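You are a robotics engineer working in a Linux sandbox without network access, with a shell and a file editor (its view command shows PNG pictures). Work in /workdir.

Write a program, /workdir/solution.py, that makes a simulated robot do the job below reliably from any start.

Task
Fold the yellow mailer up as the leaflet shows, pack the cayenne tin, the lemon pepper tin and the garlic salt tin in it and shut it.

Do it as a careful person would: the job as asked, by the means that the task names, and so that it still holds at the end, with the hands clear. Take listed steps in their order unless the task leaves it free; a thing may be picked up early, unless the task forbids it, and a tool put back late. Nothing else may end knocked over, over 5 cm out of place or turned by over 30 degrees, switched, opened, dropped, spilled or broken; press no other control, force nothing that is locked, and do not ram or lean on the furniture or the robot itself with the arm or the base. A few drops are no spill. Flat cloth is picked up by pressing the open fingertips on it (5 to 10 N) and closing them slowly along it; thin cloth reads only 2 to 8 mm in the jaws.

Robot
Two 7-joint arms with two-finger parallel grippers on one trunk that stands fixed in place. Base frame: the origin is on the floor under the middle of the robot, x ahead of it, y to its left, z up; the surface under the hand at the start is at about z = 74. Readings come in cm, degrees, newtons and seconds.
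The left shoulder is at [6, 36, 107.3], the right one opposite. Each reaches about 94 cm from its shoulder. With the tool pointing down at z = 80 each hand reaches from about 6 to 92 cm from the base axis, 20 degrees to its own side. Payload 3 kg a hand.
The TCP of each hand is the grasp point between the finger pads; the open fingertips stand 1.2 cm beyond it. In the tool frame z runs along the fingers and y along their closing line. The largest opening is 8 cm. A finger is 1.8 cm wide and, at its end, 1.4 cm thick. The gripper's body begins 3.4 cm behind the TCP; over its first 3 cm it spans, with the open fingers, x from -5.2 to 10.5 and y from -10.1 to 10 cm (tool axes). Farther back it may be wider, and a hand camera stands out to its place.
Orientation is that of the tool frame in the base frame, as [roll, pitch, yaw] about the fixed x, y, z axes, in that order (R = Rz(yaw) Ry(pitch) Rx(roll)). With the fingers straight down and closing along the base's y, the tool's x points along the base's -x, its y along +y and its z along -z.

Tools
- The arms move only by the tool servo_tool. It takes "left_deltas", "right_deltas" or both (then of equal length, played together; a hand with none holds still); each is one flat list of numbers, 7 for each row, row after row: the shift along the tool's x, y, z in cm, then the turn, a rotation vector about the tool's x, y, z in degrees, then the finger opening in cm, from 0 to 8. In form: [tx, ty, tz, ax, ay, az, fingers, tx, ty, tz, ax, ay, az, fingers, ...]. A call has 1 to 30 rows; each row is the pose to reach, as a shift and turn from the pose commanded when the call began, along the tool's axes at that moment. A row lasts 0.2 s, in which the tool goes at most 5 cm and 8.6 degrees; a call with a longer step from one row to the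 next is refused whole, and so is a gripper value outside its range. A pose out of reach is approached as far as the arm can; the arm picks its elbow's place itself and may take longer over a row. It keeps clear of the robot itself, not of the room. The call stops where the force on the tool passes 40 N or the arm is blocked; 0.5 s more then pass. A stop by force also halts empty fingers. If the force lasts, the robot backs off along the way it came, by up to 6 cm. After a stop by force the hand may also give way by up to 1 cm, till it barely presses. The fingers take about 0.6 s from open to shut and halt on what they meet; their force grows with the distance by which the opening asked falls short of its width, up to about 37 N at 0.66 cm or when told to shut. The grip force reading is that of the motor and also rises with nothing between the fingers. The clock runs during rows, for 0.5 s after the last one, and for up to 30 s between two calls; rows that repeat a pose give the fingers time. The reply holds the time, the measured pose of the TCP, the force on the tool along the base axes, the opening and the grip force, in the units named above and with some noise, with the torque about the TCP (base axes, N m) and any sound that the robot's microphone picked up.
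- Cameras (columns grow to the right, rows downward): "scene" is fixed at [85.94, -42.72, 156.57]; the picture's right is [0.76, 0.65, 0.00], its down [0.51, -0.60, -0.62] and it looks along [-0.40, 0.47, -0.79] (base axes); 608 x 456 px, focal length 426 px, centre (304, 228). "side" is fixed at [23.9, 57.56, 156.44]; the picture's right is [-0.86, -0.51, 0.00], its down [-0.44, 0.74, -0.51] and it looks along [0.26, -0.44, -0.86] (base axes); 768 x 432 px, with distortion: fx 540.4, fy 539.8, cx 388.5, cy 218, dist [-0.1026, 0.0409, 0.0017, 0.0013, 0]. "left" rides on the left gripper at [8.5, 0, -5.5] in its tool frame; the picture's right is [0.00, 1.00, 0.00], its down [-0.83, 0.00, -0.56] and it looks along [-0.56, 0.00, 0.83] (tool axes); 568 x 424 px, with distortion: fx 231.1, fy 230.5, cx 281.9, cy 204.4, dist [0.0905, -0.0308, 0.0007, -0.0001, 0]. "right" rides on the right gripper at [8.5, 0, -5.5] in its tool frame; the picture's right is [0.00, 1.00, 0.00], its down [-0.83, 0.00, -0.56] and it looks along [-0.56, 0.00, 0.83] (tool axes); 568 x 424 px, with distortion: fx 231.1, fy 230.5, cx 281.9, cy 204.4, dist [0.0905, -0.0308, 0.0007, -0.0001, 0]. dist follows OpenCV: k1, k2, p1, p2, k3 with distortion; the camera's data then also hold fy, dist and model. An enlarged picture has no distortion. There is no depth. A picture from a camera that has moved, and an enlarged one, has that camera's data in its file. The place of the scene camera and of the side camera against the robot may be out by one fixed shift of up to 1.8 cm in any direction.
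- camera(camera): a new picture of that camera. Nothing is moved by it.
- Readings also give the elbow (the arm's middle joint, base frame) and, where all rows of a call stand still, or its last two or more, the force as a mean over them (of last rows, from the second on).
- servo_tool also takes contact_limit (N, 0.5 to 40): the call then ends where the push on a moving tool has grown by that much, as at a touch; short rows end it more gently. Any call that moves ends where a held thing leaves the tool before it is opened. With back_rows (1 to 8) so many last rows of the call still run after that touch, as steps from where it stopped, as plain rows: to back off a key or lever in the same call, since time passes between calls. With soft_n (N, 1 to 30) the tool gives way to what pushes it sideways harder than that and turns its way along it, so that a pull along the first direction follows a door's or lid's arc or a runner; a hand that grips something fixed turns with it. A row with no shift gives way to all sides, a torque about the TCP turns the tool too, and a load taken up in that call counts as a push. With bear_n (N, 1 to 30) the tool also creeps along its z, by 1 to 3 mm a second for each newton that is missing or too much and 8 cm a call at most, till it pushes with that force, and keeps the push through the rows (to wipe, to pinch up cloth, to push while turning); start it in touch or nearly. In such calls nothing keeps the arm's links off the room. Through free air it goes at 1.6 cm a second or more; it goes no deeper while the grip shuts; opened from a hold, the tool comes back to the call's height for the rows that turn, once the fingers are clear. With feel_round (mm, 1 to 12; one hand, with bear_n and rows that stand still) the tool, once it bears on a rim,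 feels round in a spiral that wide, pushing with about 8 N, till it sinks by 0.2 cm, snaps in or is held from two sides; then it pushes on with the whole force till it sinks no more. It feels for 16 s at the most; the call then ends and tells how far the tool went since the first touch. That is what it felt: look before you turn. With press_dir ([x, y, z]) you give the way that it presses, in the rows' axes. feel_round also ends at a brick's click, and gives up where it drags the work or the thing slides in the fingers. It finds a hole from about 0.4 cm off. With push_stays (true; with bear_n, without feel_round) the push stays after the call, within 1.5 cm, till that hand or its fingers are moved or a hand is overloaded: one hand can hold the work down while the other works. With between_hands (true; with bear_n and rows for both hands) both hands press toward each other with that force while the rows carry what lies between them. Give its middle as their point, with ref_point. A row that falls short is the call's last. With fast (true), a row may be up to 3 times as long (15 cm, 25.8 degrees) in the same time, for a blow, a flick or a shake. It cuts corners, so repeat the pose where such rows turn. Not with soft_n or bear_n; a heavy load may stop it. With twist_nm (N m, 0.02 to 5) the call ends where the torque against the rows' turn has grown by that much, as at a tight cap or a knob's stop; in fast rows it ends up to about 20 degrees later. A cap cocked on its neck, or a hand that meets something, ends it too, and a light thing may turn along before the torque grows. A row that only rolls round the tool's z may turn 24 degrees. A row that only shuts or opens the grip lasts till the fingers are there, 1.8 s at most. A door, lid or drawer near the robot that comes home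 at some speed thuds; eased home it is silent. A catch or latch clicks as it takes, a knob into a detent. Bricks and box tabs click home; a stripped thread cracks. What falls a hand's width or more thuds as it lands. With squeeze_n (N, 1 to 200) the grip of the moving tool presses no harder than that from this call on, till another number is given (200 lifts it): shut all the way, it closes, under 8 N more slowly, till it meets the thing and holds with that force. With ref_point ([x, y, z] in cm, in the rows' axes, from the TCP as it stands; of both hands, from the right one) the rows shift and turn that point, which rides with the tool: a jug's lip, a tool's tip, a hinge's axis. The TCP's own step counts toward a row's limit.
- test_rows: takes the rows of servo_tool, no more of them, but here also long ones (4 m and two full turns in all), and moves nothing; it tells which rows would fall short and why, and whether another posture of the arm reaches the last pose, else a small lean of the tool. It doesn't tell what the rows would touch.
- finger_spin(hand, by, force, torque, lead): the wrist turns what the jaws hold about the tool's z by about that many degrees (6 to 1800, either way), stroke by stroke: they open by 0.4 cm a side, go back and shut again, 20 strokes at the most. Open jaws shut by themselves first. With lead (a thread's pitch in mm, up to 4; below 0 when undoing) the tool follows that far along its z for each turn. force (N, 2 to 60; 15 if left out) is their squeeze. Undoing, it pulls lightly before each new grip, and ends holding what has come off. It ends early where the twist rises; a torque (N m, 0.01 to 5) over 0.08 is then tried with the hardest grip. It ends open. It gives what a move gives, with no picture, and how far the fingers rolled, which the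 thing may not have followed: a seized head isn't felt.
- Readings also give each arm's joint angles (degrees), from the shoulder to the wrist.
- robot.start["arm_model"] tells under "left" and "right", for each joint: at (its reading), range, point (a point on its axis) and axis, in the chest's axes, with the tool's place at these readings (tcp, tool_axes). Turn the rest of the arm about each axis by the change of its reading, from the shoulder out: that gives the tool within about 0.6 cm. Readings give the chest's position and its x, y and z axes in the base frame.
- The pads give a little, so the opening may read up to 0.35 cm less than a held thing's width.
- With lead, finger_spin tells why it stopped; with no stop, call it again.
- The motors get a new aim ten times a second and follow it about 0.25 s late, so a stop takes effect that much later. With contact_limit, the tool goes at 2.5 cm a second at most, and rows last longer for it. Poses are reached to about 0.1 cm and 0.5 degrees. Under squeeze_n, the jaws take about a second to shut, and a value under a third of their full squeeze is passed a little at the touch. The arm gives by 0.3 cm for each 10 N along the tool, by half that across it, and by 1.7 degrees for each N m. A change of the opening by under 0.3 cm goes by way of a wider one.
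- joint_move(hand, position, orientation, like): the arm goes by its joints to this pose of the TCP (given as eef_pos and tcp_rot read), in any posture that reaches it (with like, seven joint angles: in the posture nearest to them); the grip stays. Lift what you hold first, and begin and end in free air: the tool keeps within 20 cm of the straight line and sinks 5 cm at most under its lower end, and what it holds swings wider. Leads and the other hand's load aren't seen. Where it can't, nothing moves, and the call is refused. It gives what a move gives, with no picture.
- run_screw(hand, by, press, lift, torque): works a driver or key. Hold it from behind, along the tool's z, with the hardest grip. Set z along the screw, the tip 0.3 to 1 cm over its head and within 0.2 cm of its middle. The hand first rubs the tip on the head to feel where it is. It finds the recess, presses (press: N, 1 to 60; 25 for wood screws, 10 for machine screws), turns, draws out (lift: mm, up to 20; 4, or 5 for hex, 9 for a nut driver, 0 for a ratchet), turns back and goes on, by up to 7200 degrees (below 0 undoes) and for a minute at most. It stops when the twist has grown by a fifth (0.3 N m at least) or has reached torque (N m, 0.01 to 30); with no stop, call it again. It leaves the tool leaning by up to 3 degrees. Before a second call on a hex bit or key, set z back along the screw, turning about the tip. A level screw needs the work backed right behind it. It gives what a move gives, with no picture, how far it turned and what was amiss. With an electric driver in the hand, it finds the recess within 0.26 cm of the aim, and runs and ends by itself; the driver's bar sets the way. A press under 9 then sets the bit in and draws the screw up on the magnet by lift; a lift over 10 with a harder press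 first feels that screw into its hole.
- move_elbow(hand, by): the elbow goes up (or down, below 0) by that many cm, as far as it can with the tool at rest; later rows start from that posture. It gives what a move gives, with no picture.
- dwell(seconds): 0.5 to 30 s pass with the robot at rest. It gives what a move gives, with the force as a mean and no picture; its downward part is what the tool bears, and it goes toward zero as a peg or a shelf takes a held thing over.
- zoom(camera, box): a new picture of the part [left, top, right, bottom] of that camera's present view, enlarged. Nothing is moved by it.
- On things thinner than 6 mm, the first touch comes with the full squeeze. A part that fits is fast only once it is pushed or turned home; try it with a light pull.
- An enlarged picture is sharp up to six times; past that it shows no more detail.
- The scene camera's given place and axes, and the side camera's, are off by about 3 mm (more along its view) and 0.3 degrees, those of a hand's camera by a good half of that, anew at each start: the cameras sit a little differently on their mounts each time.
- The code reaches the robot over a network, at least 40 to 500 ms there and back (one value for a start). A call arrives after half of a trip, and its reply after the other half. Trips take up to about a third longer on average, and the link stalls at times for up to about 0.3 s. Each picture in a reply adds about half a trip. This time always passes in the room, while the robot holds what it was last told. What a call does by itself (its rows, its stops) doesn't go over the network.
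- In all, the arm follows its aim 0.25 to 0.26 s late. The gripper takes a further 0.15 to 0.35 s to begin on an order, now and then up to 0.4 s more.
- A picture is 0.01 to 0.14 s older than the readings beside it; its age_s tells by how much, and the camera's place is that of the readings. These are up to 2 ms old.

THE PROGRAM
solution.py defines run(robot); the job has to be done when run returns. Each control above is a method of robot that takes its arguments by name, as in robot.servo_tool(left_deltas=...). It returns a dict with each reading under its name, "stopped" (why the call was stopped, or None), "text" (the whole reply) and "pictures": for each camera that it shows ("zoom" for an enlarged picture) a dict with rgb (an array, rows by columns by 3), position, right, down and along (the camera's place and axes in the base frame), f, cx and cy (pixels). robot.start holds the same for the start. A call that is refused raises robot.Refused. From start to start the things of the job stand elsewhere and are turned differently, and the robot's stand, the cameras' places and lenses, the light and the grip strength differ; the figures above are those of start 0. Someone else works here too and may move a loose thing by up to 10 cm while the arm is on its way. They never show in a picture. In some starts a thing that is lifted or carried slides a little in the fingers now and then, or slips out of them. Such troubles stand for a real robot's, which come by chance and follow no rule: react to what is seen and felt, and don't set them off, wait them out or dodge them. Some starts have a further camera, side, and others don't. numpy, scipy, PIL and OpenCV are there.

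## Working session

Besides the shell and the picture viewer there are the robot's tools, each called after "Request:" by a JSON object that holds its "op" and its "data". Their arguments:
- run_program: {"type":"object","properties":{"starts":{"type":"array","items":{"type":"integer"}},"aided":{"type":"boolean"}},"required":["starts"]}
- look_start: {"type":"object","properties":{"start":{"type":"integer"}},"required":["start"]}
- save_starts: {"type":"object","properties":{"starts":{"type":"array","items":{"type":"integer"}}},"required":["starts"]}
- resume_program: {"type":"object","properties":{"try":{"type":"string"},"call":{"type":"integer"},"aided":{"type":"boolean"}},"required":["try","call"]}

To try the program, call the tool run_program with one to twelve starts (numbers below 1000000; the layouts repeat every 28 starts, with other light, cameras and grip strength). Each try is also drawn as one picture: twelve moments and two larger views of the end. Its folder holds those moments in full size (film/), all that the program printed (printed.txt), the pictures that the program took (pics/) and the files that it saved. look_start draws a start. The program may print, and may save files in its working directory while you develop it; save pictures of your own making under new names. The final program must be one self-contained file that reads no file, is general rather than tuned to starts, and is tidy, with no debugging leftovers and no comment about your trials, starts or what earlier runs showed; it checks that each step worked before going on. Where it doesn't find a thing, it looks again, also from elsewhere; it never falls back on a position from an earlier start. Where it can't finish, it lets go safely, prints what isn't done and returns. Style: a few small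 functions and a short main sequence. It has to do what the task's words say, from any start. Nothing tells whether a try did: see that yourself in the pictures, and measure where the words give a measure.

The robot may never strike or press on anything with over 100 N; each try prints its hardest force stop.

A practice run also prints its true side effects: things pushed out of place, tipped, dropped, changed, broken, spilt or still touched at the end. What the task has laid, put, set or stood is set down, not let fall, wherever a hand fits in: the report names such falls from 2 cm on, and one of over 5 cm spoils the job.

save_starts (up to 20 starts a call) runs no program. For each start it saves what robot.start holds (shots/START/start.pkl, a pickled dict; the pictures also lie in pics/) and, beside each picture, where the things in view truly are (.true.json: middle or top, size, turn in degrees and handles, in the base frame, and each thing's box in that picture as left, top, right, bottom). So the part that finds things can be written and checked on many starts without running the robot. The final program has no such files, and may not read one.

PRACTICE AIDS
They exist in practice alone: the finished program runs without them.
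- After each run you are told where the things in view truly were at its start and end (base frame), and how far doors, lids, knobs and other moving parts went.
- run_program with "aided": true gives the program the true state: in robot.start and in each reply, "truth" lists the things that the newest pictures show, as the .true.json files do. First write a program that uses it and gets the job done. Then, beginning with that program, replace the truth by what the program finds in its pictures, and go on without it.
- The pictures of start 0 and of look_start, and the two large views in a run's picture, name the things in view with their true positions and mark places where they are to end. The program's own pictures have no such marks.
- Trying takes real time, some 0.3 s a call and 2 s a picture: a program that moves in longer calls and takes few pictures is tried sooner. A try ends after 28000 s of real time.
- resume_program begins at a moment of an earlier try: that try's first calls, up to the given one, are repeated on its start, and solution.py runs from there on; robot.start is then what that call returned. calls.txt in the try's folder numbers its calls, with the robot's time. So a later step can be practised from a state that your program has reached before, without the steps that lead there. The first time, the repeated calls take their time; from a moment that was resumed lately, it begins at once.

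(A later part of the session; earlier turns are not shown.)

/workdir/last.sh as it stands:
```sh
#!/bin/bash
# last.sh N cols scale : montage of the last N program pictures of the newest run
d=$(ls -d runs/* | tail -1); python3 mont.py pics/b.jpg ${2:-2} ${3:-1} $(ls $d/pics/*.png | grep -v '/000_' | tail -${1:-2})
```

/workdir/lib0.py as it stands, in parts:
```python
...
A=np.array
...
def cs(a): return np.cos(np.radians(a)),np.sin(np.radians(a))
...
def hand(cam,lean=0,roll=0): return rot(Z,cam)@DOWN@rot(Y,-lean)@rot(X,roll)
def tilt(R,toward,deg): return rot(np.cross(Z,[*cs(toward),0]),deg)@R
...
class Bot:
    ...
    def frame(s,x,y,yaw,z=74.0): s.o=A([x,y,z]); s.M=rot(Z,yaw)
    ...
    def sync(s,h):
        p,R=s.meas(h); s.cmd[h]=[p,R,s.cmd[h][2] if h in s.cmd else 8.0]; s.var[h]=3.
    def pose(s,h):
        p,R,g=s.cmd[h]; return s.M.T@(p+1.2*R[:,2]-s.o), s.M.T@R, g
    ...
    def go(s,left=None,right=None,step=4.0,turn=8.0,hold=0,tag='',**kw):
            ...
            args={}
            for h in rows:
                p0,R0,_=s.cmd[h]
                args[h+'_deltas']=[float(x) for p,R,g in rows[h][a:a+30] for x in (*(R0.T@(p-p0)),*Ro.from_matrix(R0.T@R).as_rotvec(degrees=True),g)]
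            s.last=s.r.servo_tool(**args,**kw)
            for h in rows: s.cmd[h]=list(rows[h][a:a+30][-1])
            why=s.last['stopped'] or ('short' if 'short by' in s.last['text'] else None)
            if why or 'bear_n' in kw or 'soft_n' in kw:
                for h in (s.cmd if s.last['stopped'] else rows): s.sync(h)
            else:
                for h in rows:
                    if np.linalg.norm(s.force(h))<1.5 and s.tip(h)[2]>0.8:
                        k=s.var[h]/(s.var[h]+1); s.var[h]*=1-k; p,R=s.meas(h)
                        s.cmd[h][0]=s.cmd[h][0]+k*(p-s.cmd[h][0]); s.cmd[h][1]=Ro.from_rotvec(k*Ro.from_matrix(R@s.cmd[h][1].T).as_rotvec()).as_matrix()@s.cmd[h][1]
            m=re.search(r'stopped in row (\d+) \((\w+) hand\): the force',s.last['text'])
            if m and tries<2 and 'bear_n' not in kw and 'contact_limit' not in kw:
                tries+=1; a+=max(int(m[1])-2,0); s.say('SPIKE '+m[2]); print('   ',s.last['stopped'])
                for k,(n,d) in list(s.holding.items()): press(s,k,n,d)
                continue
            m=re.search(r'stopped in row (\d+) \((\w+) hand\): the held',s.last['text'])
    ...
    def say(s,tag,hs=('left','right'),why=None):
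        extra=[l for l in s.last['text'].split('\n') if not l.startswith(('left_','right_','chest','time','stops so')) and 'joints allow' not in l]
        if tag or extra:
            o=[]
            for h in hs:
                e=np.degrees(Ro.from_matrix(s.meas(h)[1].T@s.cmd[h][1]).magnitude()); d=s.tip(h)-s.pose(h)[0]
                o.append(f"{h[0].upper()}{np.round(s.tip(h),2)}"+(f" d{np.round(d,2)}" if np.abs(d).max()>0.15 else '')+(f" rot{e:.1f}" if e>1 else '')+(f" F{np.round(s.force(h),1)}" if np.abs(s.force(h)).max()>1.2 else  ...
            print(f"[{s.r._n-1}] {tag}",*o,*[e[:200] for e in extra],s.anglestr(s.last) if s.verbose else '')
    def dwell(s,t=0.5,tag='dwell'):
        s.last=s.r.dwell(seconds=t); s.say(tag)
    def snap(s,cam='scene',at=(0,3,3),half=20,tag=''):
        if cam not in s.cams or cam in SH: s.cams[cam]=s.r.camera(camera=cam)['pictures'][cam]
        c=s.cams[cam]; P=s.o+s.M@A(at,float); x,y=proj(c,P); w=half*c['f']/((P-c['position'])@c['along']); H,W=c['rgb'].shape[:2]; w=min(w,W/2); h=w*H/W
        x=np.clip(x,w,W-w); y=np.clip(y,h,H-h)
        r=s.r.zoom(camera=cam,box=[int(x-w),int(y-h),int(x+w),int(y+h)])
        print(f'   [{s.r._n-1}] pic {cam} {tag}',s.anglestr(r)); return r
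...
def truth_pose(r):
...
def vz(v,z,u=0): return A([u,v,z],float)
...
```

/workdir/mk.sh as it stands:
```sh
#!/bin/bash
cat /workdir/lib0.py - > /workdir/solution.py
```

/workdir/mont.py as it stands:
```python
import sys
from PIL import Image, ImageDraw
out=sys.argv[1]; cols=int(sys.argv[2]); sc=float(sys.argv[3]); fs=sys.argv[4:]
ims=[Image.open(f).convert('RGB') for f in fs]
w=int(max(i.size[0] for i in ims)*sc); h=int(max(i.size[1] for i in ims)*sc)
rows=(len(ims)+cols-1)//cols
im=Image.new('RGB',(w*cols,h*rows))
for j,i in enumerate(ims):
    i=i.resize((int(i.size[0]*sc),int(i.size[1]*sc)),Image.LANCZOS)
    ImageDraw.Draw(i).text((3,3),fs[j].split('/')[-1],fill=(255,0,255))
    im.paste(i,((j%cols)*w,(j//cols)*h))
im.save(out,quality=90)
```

```bash
cd /workdir; cat >> lib0.py <<'E'
def lidframe(bw,phi):
    O=vz(5.15,0.14)+5.91*vz(*cs(bw)); c,s=cs(90-phi); return O,vz(c,s),vz(-s,c)
def wing(b,sg,phi=35,nend=0.0):
    h='left' if sg<0 else 'right'; G=lambda w,**k: b.go(**{h:w},**k)
    O,S,N=lidframe(83,phi); R=hand(-90+70*sg,40); P=lambda u,s,n:(O+u*sg*X+s*S+n*N,R,0)
    G([P(19,5,2),P(17.5,4.2,-2),P(14.2,4.2,-2)],tag='behind')
    for p in ((13.5,4.2,1),(12.3,4.3,3.5),(10,4.5,5),(7.5,4.5,4.4),(6,4.5,2.2),(5.5,4.5,1.0),(5.5,4.5,nend)): G(P(*p),step=0.8,tag='w')
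    G([P(6,4.5,2.2),P(7.5,4.5,4.2),P(12,5,5),P(17,6,5)],step=1.2,tag='off')
def tuckgrip(phi,t,u=4.5,r=2.2,bw=86,sg=1):
    O,S,N=lidframe(bw,phi); return O+u*sg*X+9.96*S+r*(cs(t)[0]*S+cs(t)[1]*N),tilt(hand(90-90*sg),90,phi-t)
def tuck(b,sg,phi=35):
    h='left' if sg<0 else 'right'; G=lambda w,**k: b.go(**{h:w},**k)
    p,R=tuckgrip(phi,0,sg=sg,bw=84)
    G([(A([20*sg,8,22]),),(p-5*R[:,2],R,6),(p,)],tag='over'); G((None,None,0),hold=4,tag='shut')
    for f,t in ((45,30),(53,60),(58,85),(60,108)): G(tuckgrip(f,t,sg=sg),step=0.8,turn=5,tag='t%d'%t)
    G([tuckgrip(f,t,sg=sg) for f,t in ((52,80),(46,60))],turn=5,tag='back')
    p,R,_=b.pose(h); G((None,None,4),hold=3,tag='open'); G((p-6*R[:,2],),tag='off')
E
./mk.sh <<'E'
def job(b,robot):
    b.frame(*truth_pose(robot.start)); b.cmd['left'][2]=0
    b.go(right=(A([20,2,12]),None,0))
    wing(b,1)
    b.snap('side',(0,5,8),18)
    tuck(b,1)
    b.go(right=((25,0,20),)); b.snap('scene',(0,5,8),18); b.snap('side',(0,5,8),18)
E
cut -c1-100 runs/066_start14/calls.txt | tail -4
```

```text
124 316.1 s servo_tool
125 317.6 s servo_tool
126 317.7 s camera
127 317.8 s zoom
```

Request:
{"op": "resume_program", "data": {"try": "066_start14", "call": 124, "aided": true}}

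```text
start 14: the program ran to its end; ended at 339 s after 15 calls; force stops 0; side effects: fry mailer front is still touched; picture: runs/067_start14/film.png
truly, at the start (base frame, cm): yellow mailer middle [52.2, 21.9, 74.1], turned -23.0 degrees; cayenne tin middle [47.2, -18.7, 75.6], turned -105.0 degrees; yellow mailer inside top [52.4, 22.3, 74.3], turned -23.0 degrees; lemon pepper tin middle [55.3, -21.3, 75.6], turned -110.0 degrees; garlic salt tin middle [63.4, -24.0, 75.6], turned -104.0 degrees; yellow mailer back wall middle [55.3, 29.4, 74.1], turned to -0.0 degrees (shut 90.0, open 0.0); yellow mailer right back ear middle [66.1, 24.7, 74.1], turned to 0.0 degrees (shut 90.0, open 0.0); yellow mailer right lid wing middle [68.4, 32.6, 74.1], turned to 0.0 degrees (shut 90.0, open 0.0); yellow mailer lid middle [58.4, 36.7, 74.1], turned to -0.0 degrees (shut 90.0, open 0.0); yellow mailer right outer wall middle [64.0, 17.0, 74.1], turned to -0.0 degrees (shut 90.0, open 0.0); yellow mailer right wall top middle [67.0, 15.7, 74.1], turned to -0.0 degrees (shut 90.0, open 0.0); yellow mailer tuck flap middle [61.3, 43.7, 74.1], turned to -0.0 degrees (shut 90.0, open 0.0); yellow mailer right inner wall middle [70.0, 14.5, 74.1], turned to -0.0 degrees (shut 90.0, open 0.0); yellow mailer left back ear middle [44.4, 33.8, 74.1], turned to 0.0 degrees (shut 90.0, open 0.0); yellow mailer left lid wing middle [48.4, 40.9, 74.1], turned to 0.0 degrees (shut 90.0, open 0.0); yellow mailer front wall middle [49.1, 14.5, 74.1], turned to 0.0 degrees (shut 90.0, open 0.0)
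truly, at the end (base frame, cm): yellow mailer middle [51.1, 32.9, 74.2], turned -91.0 degrees; cayenne tin middle [47.2, -18.7, 75.6], turned -105.0 degrees; yellow mailer inside top [51.5, 32.9, 74.3], turned -91.0 degrees; lemon pepper tin middle [55.3, -21.3, 75.6], turned -110.0 degrees; garlic salt tin middle [63.4, -24.0, 75.6], turned -104.0 degrees; yellow mailer left inner wall middle [51.2, 42.1, 77.3], turned to 102.4 degrees (shut 90.0, open 0.0); yellow mailer left wall top middle [51.2, 42.5, 80.1], turned to 76.7 degrees (shut 90.0, open 0.0); yellow mailer left outer wall middle [51.2, 42.8, 77.1], turned to 89.7 degrees (shut 90.0, open 0.0); yellow mailer front wall middle [45.9, 33.0, 77.1], turned to 89.3 degrees (shut 90.0, open 0.0); yellow mailer left back ear middle [54.5, 42.4, 77.3], turned to 89.8 degrees (shut 90.0, open 0.0); yellow mailer right lid wing middle [58.5, 24.0, 85.2], turned to 84.9 degrees (shut 90.0, open 0.0); yellow mailer back wall middle [56.7, 32.9, 77.1], turned to 81.5 degrees (shut 90.0, open 0.0); yellow mailer tuck flap middle [65.0, 32.8, 89.8], turned to -0.5 degrees (shut 90.0, open 0.0); yellow mailer left lid wing middle [60.3, 43.7, 83.9], turned to 1.2 degrees (shut 90.0, open 0.0); yellow mailer lid middle [60.2, 32.8, 83.9], turned to -30.5 degrees (shut 90.0, open 0.0); yellow mailer right front ear middle [48.0, 23.3, 77.0], turned to 85.4 degrees (shut 90.0, open 0.0)
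truly, parts that move: yellow mailer back wall turns from 90 (shut) to 0 (open) degrees: -0 at the start, -0 to 86.3 on the way, 81.5 at the end; yellow mailer right back ear turns from 90 (shut) to 0 (open) degrees: 0 at the start, -7 to 145.9 on the way, 78.6 at the end; yellow mailer right lid wing turns from 90 (shut) to 0 (open) degrees: 0 at the start, -1.5 to 161 on the way, 84.9 at the end; yellow mailer lid turns from 90 (shut) to 0 (open) degrees: -0 at the start, -46.5 to -0 on the way, -30.5 at the end; yellow mailer right outer wall turns from 90 (shut) to 0 (open) degrees: -0 at the start, -0 to 90.4 on the way, 48.4 at the end; yellow mailer right wall top turns from 90 (shut) to 0 (open) degrees: -0 at the start, -0 to 89.2 on the way, 49.1 at the end; yellow mailer tuck flap turns from 90 (shut) to 0 (open) degrees: -0 at the start, -0.5 to -0 on the way, -0.5 at the end; yellow mailer right inner wall turns from 90 (shut) to 0 (open) degrees: -0 at the start, -0 to 103.4 on the way, 62.1 at the end
[2] behind R[14.49  9.77  8.42] d[ 0.16 -0.08  0.07] M=51.1,33.0,-90.6 bw=84 fw=89 lbe=89 liw=102 low=90 lwt=77 rbe=81 riw=62 rlwg=-1 row=50 rwt=49
[3] w R[13.63  7.39  9.99] F[ 3.4 -0.8 -0.2] M=51.3,33.1,-89.7 tilt1 bw=86 rbe=83 rlwg=24 row=48
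[4] w R[12.32  5.42 11.52] F[ 0.5  1.  -1.9] M=51.2,33.0,-90.2 tilt2 fw=91 rlwg=54
[5] w R[ 9.93  4.14 12.61] d[-0.07 -0.21  0.05] F[ 0.6  0.3 -1.5] M=51.1,33.0,-90.6 fw=89 l=-26 rbe=82 rlwg=86
[6] w R[ 7.55  4.6  12.29] d[ 0.05 -0.25  0.07] F[ 1.8 -0.5 -0.1] M=51.1,33.0,-90.4 rlwg=115
[7] w R[ 5.95  6.39 10.97] d[-0.05 -0.26  0.01] F[1.  0.4 1.6] M=51.2,33.0,-90.1 bw=82 l=-31 rbe=80 rlwg=148
[8] w R[ 5.43  7.34 10.32] d[-0.07 -0.3   0.05] F[ 1.4 -0.8  1.1] M=51.2,33.0,-89.9 l=-34 rbe=79 rlwg=161
[9] w R[5.48 8.17 9.8 ] d[-0.02 -0.28  0.1 ] F[-0.7 -1.6  1.1] l=-46 lbe=90 rlwg=158
[10] off R[16.83  4.93 13.88] d[-0.12 -0.2   0.06] M=51.1,33.0,-90.6 rlwg=85
   [12] pic side  llwg=1
[13] over R[11.44 12.   21.03] q[ 32  74  37  23 -14  85 -37] right hand out of reach, approached as far as the arm can: row 10 (row 10: the arm is stretched; short by 1.7 cm and 5.0 degrees) M=51.1,32.9,-90.7 l=-30 rfe=85
HALT
   [15] pic scene
```

```bash
cd /workdir; head -3 runs/067_start14/printed.txt | cut -c1-200; ls runs/067_start14/film runs/067_start14/pics; ./last.sh 2 2 1
```

```text
[2] behind R[14.49  9.77  8.42] d[ 0.16 -0.08  0.07] M=51.1,33.0,-90.6 bw=84 fw=89 lbe=89 liw=102 low=90 lwt=77 rbe=81 riw=62 rlwg=-1 row=50 rwt=49
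[3] w R[13.63  7.39  9.99] F[ 3.4 -0.8 -0.2] M=51.3,33.1,-89.7 tilt1 bw=86 rbe=83 rlwg=24 row=48
[4] w R[12.32  5.42 11.52] F[ 0.5  1.  -1.9] M=51.2,33.0,-90.2 tilt2 fw=91 rlwg=54
runs/067_start14/film:
00_255s.png
01_270s.png
02_270s.png
03_284s.png
04_302s.png
05_302s.png
06_319s.png
07_319s.png
08_336s.png
09_339s.png
10_339s.png
11_339s.png

runs/067_start14/pics:
182_side.json
182_side.png
183_zoom.json
183_zoom.png
185_scene.json
185_scene.png
186_zoom.json
186_zoom.png
```

View /workdir/pics/b.jpg

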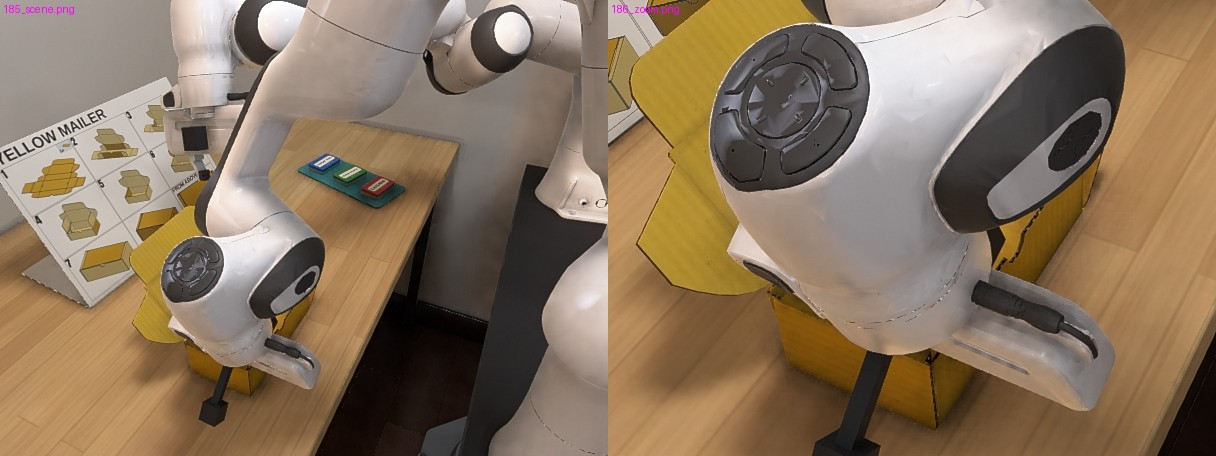

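```bash
cd /workdir; ./mk.sh <<'E'
def job(b,robot):
    b.frame(*truth_pose(robot.start)); b.cmd['left'][2]=0
    print(robot.start['text'][-300:]); b.say('start')
    b.dwell(1)
    b.go(right=(A([9.5,-1,12]),),tag='up'); b.dwell(5)
    b.go(right=(A([20,2,12]),None,0),tag='out'); b.dwell(5)
    b.snap('side',(9,0,3),10)
E
```

```text
(no output)
```

Request:
{"op": "resume_program", "data": {"try": "066_start14", "call": 124, "aided": true}}

```text
start 14: the program ran to its end; ended at 319 s after 4 calls; force stops 0; side effects: fry mailer front is still touched; picture: runs/068_start14/film.png
truly, at the start (base frame, cm): yellow mailer middle [52.2, 21.9, 74.1], turned -23.0 degrees; cayenne tin middle [47.2, -18.7, 75.6], turned -105.0 degrees; yellow mailer inside top [52.4, 22.3, 74.3], turned -23.0 degrees; lemon pepper tin middle [55.3, -21.3, 75.6], turned -110.0 degrees; garlic salt tin middle [63.4, -24.0, 75.6], turned -104.0 degrees; yellow mailer back wall middle [55.3, 29.4, 74.1], turned to -0.0 degrees (shut 90.0, open 0.0); yellow mailer right back ear middle [66.1, 24.7, 74.1], turned to 0.0 degrees (shut 90.0, open 0.0); yellow mailer right lid wing middle [68.4, 32.6, 74.1], turned to 0.0 degrees (shut 90.0, open 0.0); yellow mailer lid middle [58.4, 36.7, 74.1], turned to -0.0 degrees (shut 90.0, open 0.0); yellow mailer right outer wall middle [64.0, 17.0, 74.1], turned to -0.0 degrees (shut 90.0, open 0.0); yellow mailer right wall top middle [67.0, 15.7, 74.1], turned to -0.0 degrees (shut 90.0, open 0.0); yellow mailer tuck flap middle [61.3, 43.7, 74.1], turned to -0.0 degrees (shut 90.0, open 0.0); yellow mailer right inner wall middle [70.0, 14.5, 74.1], turned to -0.0 degrees (shut 90.0, open 0.0); yellow mailer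 left back ear middle [44.4, 33.8, 74.1], turned to 0.0 degrees (shut 90.0, open 0.0); yellow mailer left lid wing middle [48.4, 40.9, 74.1], turned to 0.0 degrees (shut 90.0, open 0.0); yellow mailer front wall middle [49.1, 14.5, 74.1], turned to 0.0 degrees (shut 90.0, open 0.0)
truly, at the end (base frame, cm): yellow mailer middle [51.1, 33.0, 74.1], turned -91.0 degrees; cayenne tin middle [47.2, -18.7, 75.6], turned -105.0 degrees; yellow mailer inside top [51.5, 33.0, 74.3], turned -91.0 degrees; lemon pepper tin middle [55.3, -21.3, 75.6], turned -110.0 degrees; garlic salt tin middle [63.4, -24.0, 75.6], turned -104.0 degrees; yellow mailer right inner wall middle [51.0, 22.3, 80.3], turned to 62.2 degrees (shut 90.0, open 0.0); yellow mailer left inner wall middle [51.2, 42.1, 77.3], turned to 102.3 degrees (shut 90.0, open 0.0); yellow mailer left wall top middle [51.2, 42.5, 80.1], turned to 76.8 degrees (shut 90.0, open 0.0); yellow mailer left outer wall middle [51.2, 42.8, 77.1], turned to 89.6 degrees (shut 90.0, open 0.0); yellow mailer front wall middle [45.9, 33.0, 77.1], turned to 89.1 degrees (shut 90.0, open 0.0); yellow mailer right wall top middle [51.0, 19.5, 79.1], turned to 49.2 degrees (shut 90.0, open 0.0); yellow mailer left back ear middle [54.5, 42.4, 77.2], turned to 89.4 degrees (shut 90.0, open 0.0); yellow mailer right front ear middle [48.1, 23.3, 77.0], turned to 85.5 degrees (shut 90.0, open 0.0); yellow mailer right back ear middle [54.3, 23.1, 77.2], turned to 80.9 degrees (shut 90.0, open 0.0); yellow mailer right outer wall middle [51.0, 21.3, 76.4], turned to 50.6 degrees (shut 90.0, open 0.0); yellow mailer right lid wing middle [59.7, 22.0, 84.1], turned to -1.4 degrees (shut 90.0, open 0.0)
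truly, parts that move: yellow mailer back wall turns from 90 (shut) to 0 (open) degrees: -0 at the start, -0 to 83.5 on the way, 83.5 at the end; yellow mailer right back ear turns from 90 (shut) to 0 (open) degrees: 0 at the start, 0 to 81 on the way, 80.9 at the end; yellow mailer right lid wing turns from 90 (shut) to 0 (open) degrees: 0 at the start, -1.4 to 0 on the way, -1.4 at the end; yellow mailer lid turns from 90 (shut) to 0 (open) degrees: -0 at the start, -28.2 to -0 on the way, -28.2 at the end; yellow mailer right outer wall turns from 90 (shut) to 0 (open) degrees: -0 at the start, -0 to 50.8 on the way, 50.6 at the end; yellow mailer right wall top turns from 90 (shut) to 0 (open) degrees: -0 at the start, -0 to 49.2 on the way, 49.2 at the end; yellow mailer tuck flap turns from 90 (shut) to 0 (open) degrees: -0 at the start, -0 to -0 on the way, -0 at the end; yellow mailer right inner wall turns from 90 (shut) to 0 (open) degrees: -0 at the start, -0 to 62.2 on the way, 62.2 at the end
es: [51.8, 50.6, 2.8, 77.3, -3.1, 52.4, 56.1]
right_elbow: [24.08, -12.44, 120.82]
right joints allow a turn about the tool's z of: [80.0, -290.0]
chest position: [-0.01, -0.01, 107.29]
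chest axes: [[1.0, 0.0, 0.0001], [0.0, 1.0, 0.0001], [-0.0001, -0.0001, 1.0]]
stops so far: 1, the hardest at 44 N
[0] start L[-6.39 -5.2   3.76] F[-0.7 -0.5 12.4] g0.27 R[ 9.44 -1.48  8.05] M=51.1,33.0,-90.6 bw=84 fw=89 l=-28 liw=102 low=90 lwt=77 rbe=81 rfe=86 riw=62 rlwg=-1 row=51 rwt=49
[1] dwell L[-6.4  -5.2   3.76] F[1.  1.5 5.6] g0.27 R[ 9.44 -1.48  8.04] 
[2] up R[ 9.5  -1.18 10.5 ] q[51 48  3 77 -3 55 56] right hand out of reach, approached as far as the arm can: row 1 (row 1: the arm would meet the other arm; short by 1.4 cm and 0.0 degrees) 
HALT
   [4] pic scene  lbe=89
```

```bash
cd /workdir; cat >> lib0.py <<'E'
def show(b,t,s='left'):
    th={x['name'][14:]:x.get('now') for x in b.last['truth']}; print('    ',t,[th.get(k) for k in ('back wall',s+' wall top',s+' inner wall',s+' outer wall',s+' back ear')])
E
./mk.sh <<'E'
def job(b,robot):
    b.frame(*truth_pose(robot.start)); b.cmd['right'][2]=0
    G=lambda w,**k: b.go(left=w,**k); K=lambda w,**k: b.go(right=w,**k)
    b.verbose=False; show(b,'0')
    G((A([-8.45,-1,2.3]),hand(-90),3.1),step=0.3,hold=2,tag='upright'); show(b,'')
    G((None,),hold=10,bear_n=25,tag='palm'); show(b,'')
    G((None,),hold=25,bear_n=25,tag='palm'); show(b,'')
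    for i in range(3):
        G([(None,None,g) for g in (4.5,4.5,4.5,3.1,3.1,3.1)*4],bear_n=25,tag='chew'); show(b,'')
    G((A([-8.45,-1,2.1]),),tag='ease'); show(b,'')
    G((A([-9.5,-1,2.05]),None,0),step=0.3,hold=4,tag='shut',squeeze_n=200); show(b,'')
    for i in range(3):
        G((None,),hold=12,bear_n=28,squeeze_n=15,tag='palm'); show(b,'')
    G((None,None,2.5),hold=3,tag='open'); G((A([-9.5,-1,9]),),step=1,tag='up'); show(b,'end')
E
```

```text
(no output)
```

Request:
{"op": "resume_program", "data": {"try": "062_start14", "call": 70, "aided": true}}

```text
start 14: the program ran to its end; ended at 226 s after 14 calls; force stops 0; side effects: fry mailer front is still touched; picture: runs/069_start14/film.png
truly, at the start (base frame, cm): yellow mailer middle [52.2, 21.9, 74.1], turned -23.0 degrees; cayenne tin middle [47.2, -18.7, 75.6], turned -105.0 degrees; yellow mailer inside top [52.4, 22.3, 74.3], turned -23.0 degrees; lemon pepper tin middle [55.3, -21.3, 75.6], turned -110.0 degrees; garlic salt tin middle [63.4, -24.0, 75.6], turned -104.0 degrees; yellow mailer back wall middle [55.3, 29.4, 74.1], turned to -0.0 degrees (shut 90.0, open 0.0); yellow mailer right back ear middle [66.1, 24.7, 74.1], turned to 0.0 degrees (shut 90.0, open 0.0); yellow mailer right lid wing middle [68.4, 32.6, 74.1], turned to 0.0 degrees (shut 90.0, open 0.0); yellow mailer lid middle [58.4, 36.7, 74.1], turned to -0.0 degrees (shut 90.0, open 0.0); yellow mailer right outer wall middle [64.0, 17.0, 74.1], turned to -0.0 degrees (shut 90.0, open 0.0); yellow mailer right wall top middle [67.0, 15.7, 74.1], turned to -0.0 degrees (shut 90.0, open 0.0); yellow mailer tuck flap middle [61.3, 43.7, 74.1], turned to -0.0 degrees (shut 90.0, open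 0.0); yellow mailer right inner wall middle [70.0, 14.5, 74.1], turned to -0.0 degrees (shut 90.0, open 0.0); yellow mailer left back ear middle [44.4, 33.8, 74.1], turned to 0.0 degrees (shut 90.0, open 0.0); yellow mailer left lid wing middle [48.4, 40.9, 74.1], turned to 0.0 degrees (shut 90.0, open 0.0); yellow mailer front wall middle [49.1, 14.5, 74.1], turned to 0.0 degrees (shut 90.0, open 0.0)
truly, at the end (base frame, cm): yellow mailer middle [50.1, 24.3, 74.2], turned -90.0 degrees; cayenne tin middle [47.2, -18.7, 75.6], turned -105.0 degrees; yellow mailer inside top [50.5, 24.3, 74.3], turned -90.0 degrees; lemon pepper tin middle [55.3, -21.3, 75.6], turned -110.0 degrees; garlic salt tin middle [63.4, -24.0, 75.6], turned -104.0 degrees; yellow mailer left inner wall middle [50.0, 35.2, 80.5], turned to 52.6 degrees (shut 90.0, open 0.0); yellow mailer right front ear middle [44.9, 12.5, 77.0], turned to 0.0 degrees (shut 90.0, open 0.0); yellow mailer left wall top middle [50.0, 37.8, 79.0], turned to 52.7 degrees (shut 90.0, open 0.0); yellow mailer left front ear middle [47.1, 33.8, 77.0], turned to 88.2 degrees (shut 90.0, open 0.0); yellow mailer front wall middle [44.9, 24.2, 77.1], turned to 89.0 degrees (shut 90.0, open 0.0); yellow mailer left outer wall middle [50.0, 36.0, 76.4], turned to 49.5 degrees (shut 90.0, open 0.0); yellow mailer left back ear middle [53.4, 34.2, 77.3], turned to 78.8 degrees (shut 90.0, open 0.0); yellow mailer right outer wall middle [50.1, 11.5, 74.2], turned to 0.3 degrees (shut 90.0, open 0.0); yellow mailer left lid wing middle [58.9, 35.1, 84.1], turned to 1.3 degrees (shut 90.0, open 0.0); yellow mailer right back ear middle [55.9, 12.5, 76.9], turned to -7.0 degrees (shut 90.0, open 0.0); yellow mailer back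 wall middle [55.7, 24.3, 77.1], turned to 81.2 degrees (shut 90.0, open 0.0)
truly, parts that move: yellow mailer back wall turns from 90 (shut) to 0 (open) degrees: -0 at the start, -0 to 88.4 on the way, 81.2 at the end; yellow mailer right back ear turns from 90 (shut) to 0 (open) degrees: 0 at the start, -7 to 0 on the way, -7 at the end; yellow mailer right lid wing turns from 90 (shut) to 0 (open) degrees: 0 at the start, 0 to 0 on the way, -0 at the end; yellow mailer lid turns from 90 (shut) to 0 (open) degrees: -0 at the start, -27 to -0 on the way, -25.3 at the end; yellow mailer right outer wall turns from 90 (shut) to 0 (open) degrees: -0 at the start, -0 to 0.4 on the way, 0.3 at the end; yellow mailer right wall top turns from 90 (shut) to 0 (open) degrees: -0 at the start, -0 to -0 on the way, -0 at the end; yellow mailer tuck flap turns from 90 (shut) to 0 (open) degrees: -0 at the start, -0.5 to -0 on the way, -0.5 at the end; yellow mailer right inner wall turns from 90 (shut) to 0 (open) degrees: -0 at the start, -0 to -0 on the way, -0 at the end
     0 [76.3, 63.4, 84.0, 89.8, 93.0]
[1] upright L[-8.52 -1.08  2.23] F[ 0.9 -1.8  1. ] 
      [76.4, 61.9, 91.1, 88.6, 89.1]
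[2] palm L[-8.53 -0.98  1.85] F[-0.8 -5.4 23.5] 
      [76.7, 63.6, 91.1, 88.8, 89.6]
[3] palm L[-8.53 -0.94  1.82] F[-2.  -5.2 23.8] 
      [77.6, 66.8, 88.1, 88.5, 89.1]
[4] chew L[-8.53 -0.92  1.72] F[-0.5 -5.1 26.4] 
      [79.2, 72.9, 82.2, 88.4, 89.0]
[5] chew L[-8.5  -0.87  1.68] F[-1.2 -3.4 25.5] g3.21 
      [80.8, 79.7, 75.1, 88.5, 89.1]
[6] LEFT left L[-8.59 -0.88  1.67] F[ 1.6 -0.   2.6] R[ 6.46 -5.23  3.62] F[ 1.3 -0.   9.7] g0.25 stopped in row 12 (left hand): the held thing left the tool; the commanded pose is now the measured one 
[7] chew L[-8.56 -0.8   1.57] F[-1.5 -7.9 25.9] g3.44 
      [83.1, 89.7, 65.0, 89.0, 89.9]
[8] ease L[-8.51 -0.82  1.58] d[-0.06  0.18 -0.52] F[-2.   1.3 11.3] 
      [83.3, 89.4, 66.3, 89.2, 90.6]
[9] shut L[-9.18 -0.89  1.64] d[ 0.32  0.11 -0.41] F[ 7.7 -0.1 12.8] g1.89 
      [83.3, 81.9, 85.9, 88.9, 89.2]
[10] palm L[-9.19 -0.86  1.66] F[ 5.9 -5.9 30.9] g1.9 
      [83.3, 81.0, 87.0, 88.9, 89.3]
[11] palm L[-9.21 -0.84  1.67] F[ 4.2 -3.6 29.4] g1.91 
      [83.3, 80.6, 87.6, 88.9, 89.3]
[12] palm L[-9.21 -0.84  1.65] F[ 4.5 -2.1 24.8] g1.88 
      [83.3, 80.3, 88.1, 88.9, 89.3]
[13] open L[-9.18 -0.86  1.69] g2.7 
[14] up L[-9.77 -1.08  8.04] d[-0.15 -0.05 -0.55] g2.75 
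     end [81.2, 52.7, 52.6, 49.5, 78.8]
```

```bash
cd /workdir; python3 - <<'E'
s=open('lib0.py').read()
s=s.replace("""                for h in (s.cmd if s.last['stopped'] else rows): s.sync(h)
""","""                for h in (s.cmd if s.last['stopped'] else rows):
                    s.sync(h)
                    if not s.last['stopped'] and 'push_stays' not in kw: R_=s.cmd[h][1]; s.cmd[h][0]=s.cmd[h][0]-R_@(R_.T@A(s.last[h+'_force'])*[0.015,0.015,0.03])
""")
open('lib0.py','w').write(s)
E
./mk.sh <<'E'
def job(b,robot):
    b.frame(*truth_pose(robot.start)); b.cmd['right'][2]=0
    G=lambda w,**k: b.go(left=w,**k); K=lambda w,**k: b.go(right=w,**k)
    b.verbose=False; show(b,'0'); print(robot.start['text'])
    G((None,),hold=3,bear_n=20,tag='palm'); show(b,'')
    G((A([-8.5,-1,2.15]),None,3.1),tag='ease'); show(b,'')
    G([(A([-9.1,-1,2.2]),None,1.9),(A([-9.5,-1,2.3]),None,0)],step=0.2,hold=4,tag='shut',squeeze_n=200); show(b,'')
    G((None,),hold=3,squeeze_n=10,tag='soft'); show(b,'')
    for i in range(2):
        G((None,),hold=12,bear_n=25,tag='palm'); show(b,'')
    G((A([-9.5,-1,2.0]),),tag='ease'); show(b,'')
    G((None,None,2.5),hold=3,tag='open'); G((A([-9.5,-1,9]),),step=1,tag='up'); show(b,'end'); b.dwell(20); show(b,'end')
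E
```

```text
(no output)
```

Request:
{"op": "resume_program", "data": {"try": "069_start14", "call": 77, "aided": true}}

```text
start 14: the program ran to its end; ended at 248 s after 10 calls; force stops 0; side effects: fry mailer front is still touched; picture: runs/070_start14/film.png
truly, at the start (base frame, cm): yellow mailer middle [52.2, 21.9, 74.1], turned -23.0 degrees; cayenne tin middle [47.2, -18.7, 75.6], turned -105.0 degrees; yellow mailer inside top [52.4, 22.3, 74.3], turned -23.0 degrees; lemon pepper tin middle [55.3, -21.3, 75.6], turned -110.0 degrees; garlic salt tin middle [63.4, -24.0, 75.6], turned -104.0 degrees; yellow mailer back wall middle [55.3, 29.4, 74.1], turned to -0.0 degrees (shut 90.0, open 0.0); yellow mailer right back ear middle [66.1, 24.7, 74.1], turned to 0.0 degrees (shut 90.0, open 0.0); yellow mailer right lid wing middle [68.4, 32.6, 74.1], turned to 0.0 degrees (shut 90.0, open 0.0); yellow mailer lid middle [58.4, 36.7, 74.1], turned to -0.0 degrees (shut 90.0, open 0.0); yellow mailer right outer wall middle [64.0, 17.0, 74.1], turned to -0.0 degrees (shut 90.0, open 0.0); yellow mailer right wall top middle [67.0, 15.7, 74.1], turned to -0.0 degrees (shut 90.0, open 0.0); yellow mailer tuck flap middle [61.3, 43.7, 74.1], turned to -0.0 degrees (shut 90.0, open 0.0); yellow mailer right inner wall middle [70.0, 14.5, 74.1], turned to -0.0 degrees (shut 90.0, open 0.0); yellow mailer left back ear middle [44.4, 33.8, 74.1], turned to 0.0 degrees (shut 90.0, open 0.0); yellow mailer left lid wing middle [48.4, 40.9, 74.1], turned to 0.0 degrees (shut 90.0, open 0.0); yellow mailer front wall middle [49.1, 14.5, 74.1], turned to 0.0 degrees (shut 90.0, open 0.0)
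truly, at the end (base frame, cm): yellow mailer middle [50.0, 24.2, 74.2], turned -90.0 degrees; cayenne tin middle [47.2, -18.7, 75.6], turned -105.0 degrees; yellow mailer inside top [50.4, 24.2, 74.3], turned -90.0 degrees; lemon pepper tin middle [55.3, -21.3, 75.6], turned -110.0 degrees; garlic salt tin middle [63.4, -24.0, 75.6], turned -104.0 degrees; yellow mailer left wall top middle [50.0, 33.7, 80.1], turned to 88.5 degrees (shut 90.0, open 0.0); yellow mailer right front ear middle [44.9, 12.5, 77.0], turned to 0.0 degrees (shut 90.0, open 0.0); yellow mailer left inner wall middle [50.0, 33.3, 77.2], turned to 90.8 degrees (shut 90.0, open 0.0); yellow mailer left outer wall middle [50.0, 34.1, 77.1], turned to 89.5 degrees (shut 90.0, open 0.0); yellow mailer front wall middle [44.8, 24.2, 77.1], turned to 89.1 degrees (shut 90.0, open 0.0); yellow mailer left front ear middle [47.1, 33.7, 77.0], turned to 89.4 degrees (shut 90.0, open 0.0); yellow mailer left back ear middle [53.2, 33.7, 77.2], turned to 89.4 degrees (shut 90.0, open 0.0); yellow mailer right outer wall middle [50.1, 11.4, 74.2], turned to 0.5 degrees (shut 90.0, open 0.0); yellow mailer left lid wing middle [58.5, 35.1, 84.3], turned to 1.3 degrees (shut 90.0, open 0.0); yellow mailer right back ear middle [55.8, 12.5, 76.9], turned to -7.0 degrees (shut 90.0, open 0.0); yellow mailer back wall middle [55.5, 24.2, 77.1], turned to 83.5 degrees (shut 90.0, open 0.0)
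truly, parts that move: yellow mailer back wall turns from 90 (shut) to 0 (open) degrees: -0 at the start, -0 to 84 on the way, 83.5 at the end; yellow mailer right back ear turns from 90 (shut) to 0 (open) degrees: 0 at the start, -7 to 0 on the way, -7 at the end; yellow mailer right lid wing turns from 90 (shut) to 0 (open) degrees: 0 at the start, 0 to 0 on the way, 0 at the end; yellow mailer lid turns from 90 (shut) to 0 (open) degrees: -0 at the start, -0 to -0 on the way, -0 at the end; yellow mailer right outer wall turns from 90 (shut) to 0 (open) degrees: -0 at the start, -0 to 0.5 on the way, 0.5 at the end; yellow mailer right wall top turns from 90 (shut) to 0 (open) degrees: -0 at the start, -0 to -0 on the way, -0 at the end; yellow mailer tuck flap turns from 90 (shut) to 0 (open) degrees: -0 at the start, -0 to -0 on the way, -0 at the end; yellow mailer right inner wall turns from 90 (shut) to 0 (open) degrees: -0 at the start, -0 to -0 on the way, -0 at the end
     0 [83.9, 91.8, 63.6, 88.7, 89.2]
time: 209.4
left_eef_pos: [49.23, 32.56, 76.78]
left_tcp_rot: [179.7, 0.4, -179.9]
left_force: [-3.6, 3.1, 24.4]
left_mean force: [-3.24, 2.03, 24.63]
left_moment: [0.35, -0.13, -0.06]
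left_grip_width: 3.17
left_finger_force: 4.2
left_joint angles: [22.5, 22.7, -13.0, 146.9, 23.7, 11.6, -12.7]
left_elbow: [24.89, 30.42, 133.16]
right_eef_pos: [44.84, 17.16, 78.73]
right_tcp_rot: [-179.5, 22.1, -89.9]
right_force: [1.0, 0.1, 9.7]
right_mean force: [0.63, -0.44, 9.36]
right_still pressing with: 9
right_moment: [0.01, -0.19, -0.19]
right_grip_width: 0.25
right_finger_force: 43.7
right_joint angles: [18.9, 47.3, 31.5, 111.8, -28.4, 12.1, -24.4]
right_elbow: [31.52, -22.94, 123.6]
left joints allow a turn about the tool's z of: [260.0, -160.0]
chest position: [-0.06, -0.05, 107.31]
chest axes: [[1.0, 0.0, 0.0006], [0.0, 1.0, 0.0003], [-0.0006, -0.0003, 1.0]]
[1] palm L[-8.44 -0.95  1.58] d[-0.02 -0.02  0.58] F[-1.6 -1.  19.4] 
      [84.0, 92.0, 62.9, 88.9, 89.6]
[2] ease L[-8.5  -1.2   1.87] d[ 0.   -0.2  -0.28] F[-1.1 -0.7 -1.9] 
      [83.6, 81.6, 72.8, 88.8, 89.2]
[3] shut L[-9.46 -1.21  2.04] d[ 0.04 -0.21 -0.26] F[-1.9 -1.4  1.8] g0.88 
      [82.6, 70.4, 109.7, 90.0, 89.5]
[4] soft L[-9.47 -1.22  2.04] g0.91 
      [82.6, 70.5, 109.6, 90.0, 89.5]
[5] palm L[-9.49 -1.1   1.58] d[-0.05 -0.09  0.77] F[-3.1 -5.8 25.7] g0.91 heard: click 
      [83.0, 86.5, 94.0, 89.7, 89.4]
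[6] palm L[-9.49 -1.08  1.55] d[-0.05 -0.09  0.71] F[-3.1 -5.8 23.5] g0.91 
      [83.4, 89.0, 91.4, 89.6, 89.4]
[7] ease L[-9.53 -1.23  1.64] d[-0.03 -0.23 -0.36] F[-0.3  1.4 -3.6] g0.91 
      [83.4, 89.1, 91.4, 89.6, 89.4]
[8] open L[-9.56 -1.25  1.82] 
[9] up L[-9.48 -1.01  8.82] 
     end [83.5, 88.5, 90.8, 89.5, 89.4]
[10] dwell L[-9.53 -0.94  8.87] R[ 6.43 -5.3   3.62] F[0.4 0.2 8.7] g0.25 
     end [83.5, 88.5, 90.8, 89.5, 89.4]
```

```bash
cd /workdir; ls; wc -l lib0.py solution.py clear.py fk.py; cat mk.sh; cat last.sh
```

```text
c.py
clear.py
fitgap.py
fk.py
gapdata.pkl
geo.py
job.tmp
last.sh
lay.py
lib0.py
mk.sh
mont.py
ortho.py
pics
runs
shots
solution.py
start0
summ.py
tab.py
  405 lib0.py
  417 solution.py
   40 clear.py
   34 fk.py
  896 total
#!/bin/bash
cat /workdir/lib0.py - > /workdir/solution.py
#!/bin/bash
# last.sh N cols scale : montage of the last N program pictures of the newest run
d=$(ls -d runs/* | tail -1); python3 mont.py pics/b.jpg ${2:-2} ${3:-1} $(ls $d/pics/*.png | grep -v '/000_' | tail -${1:-2})
```

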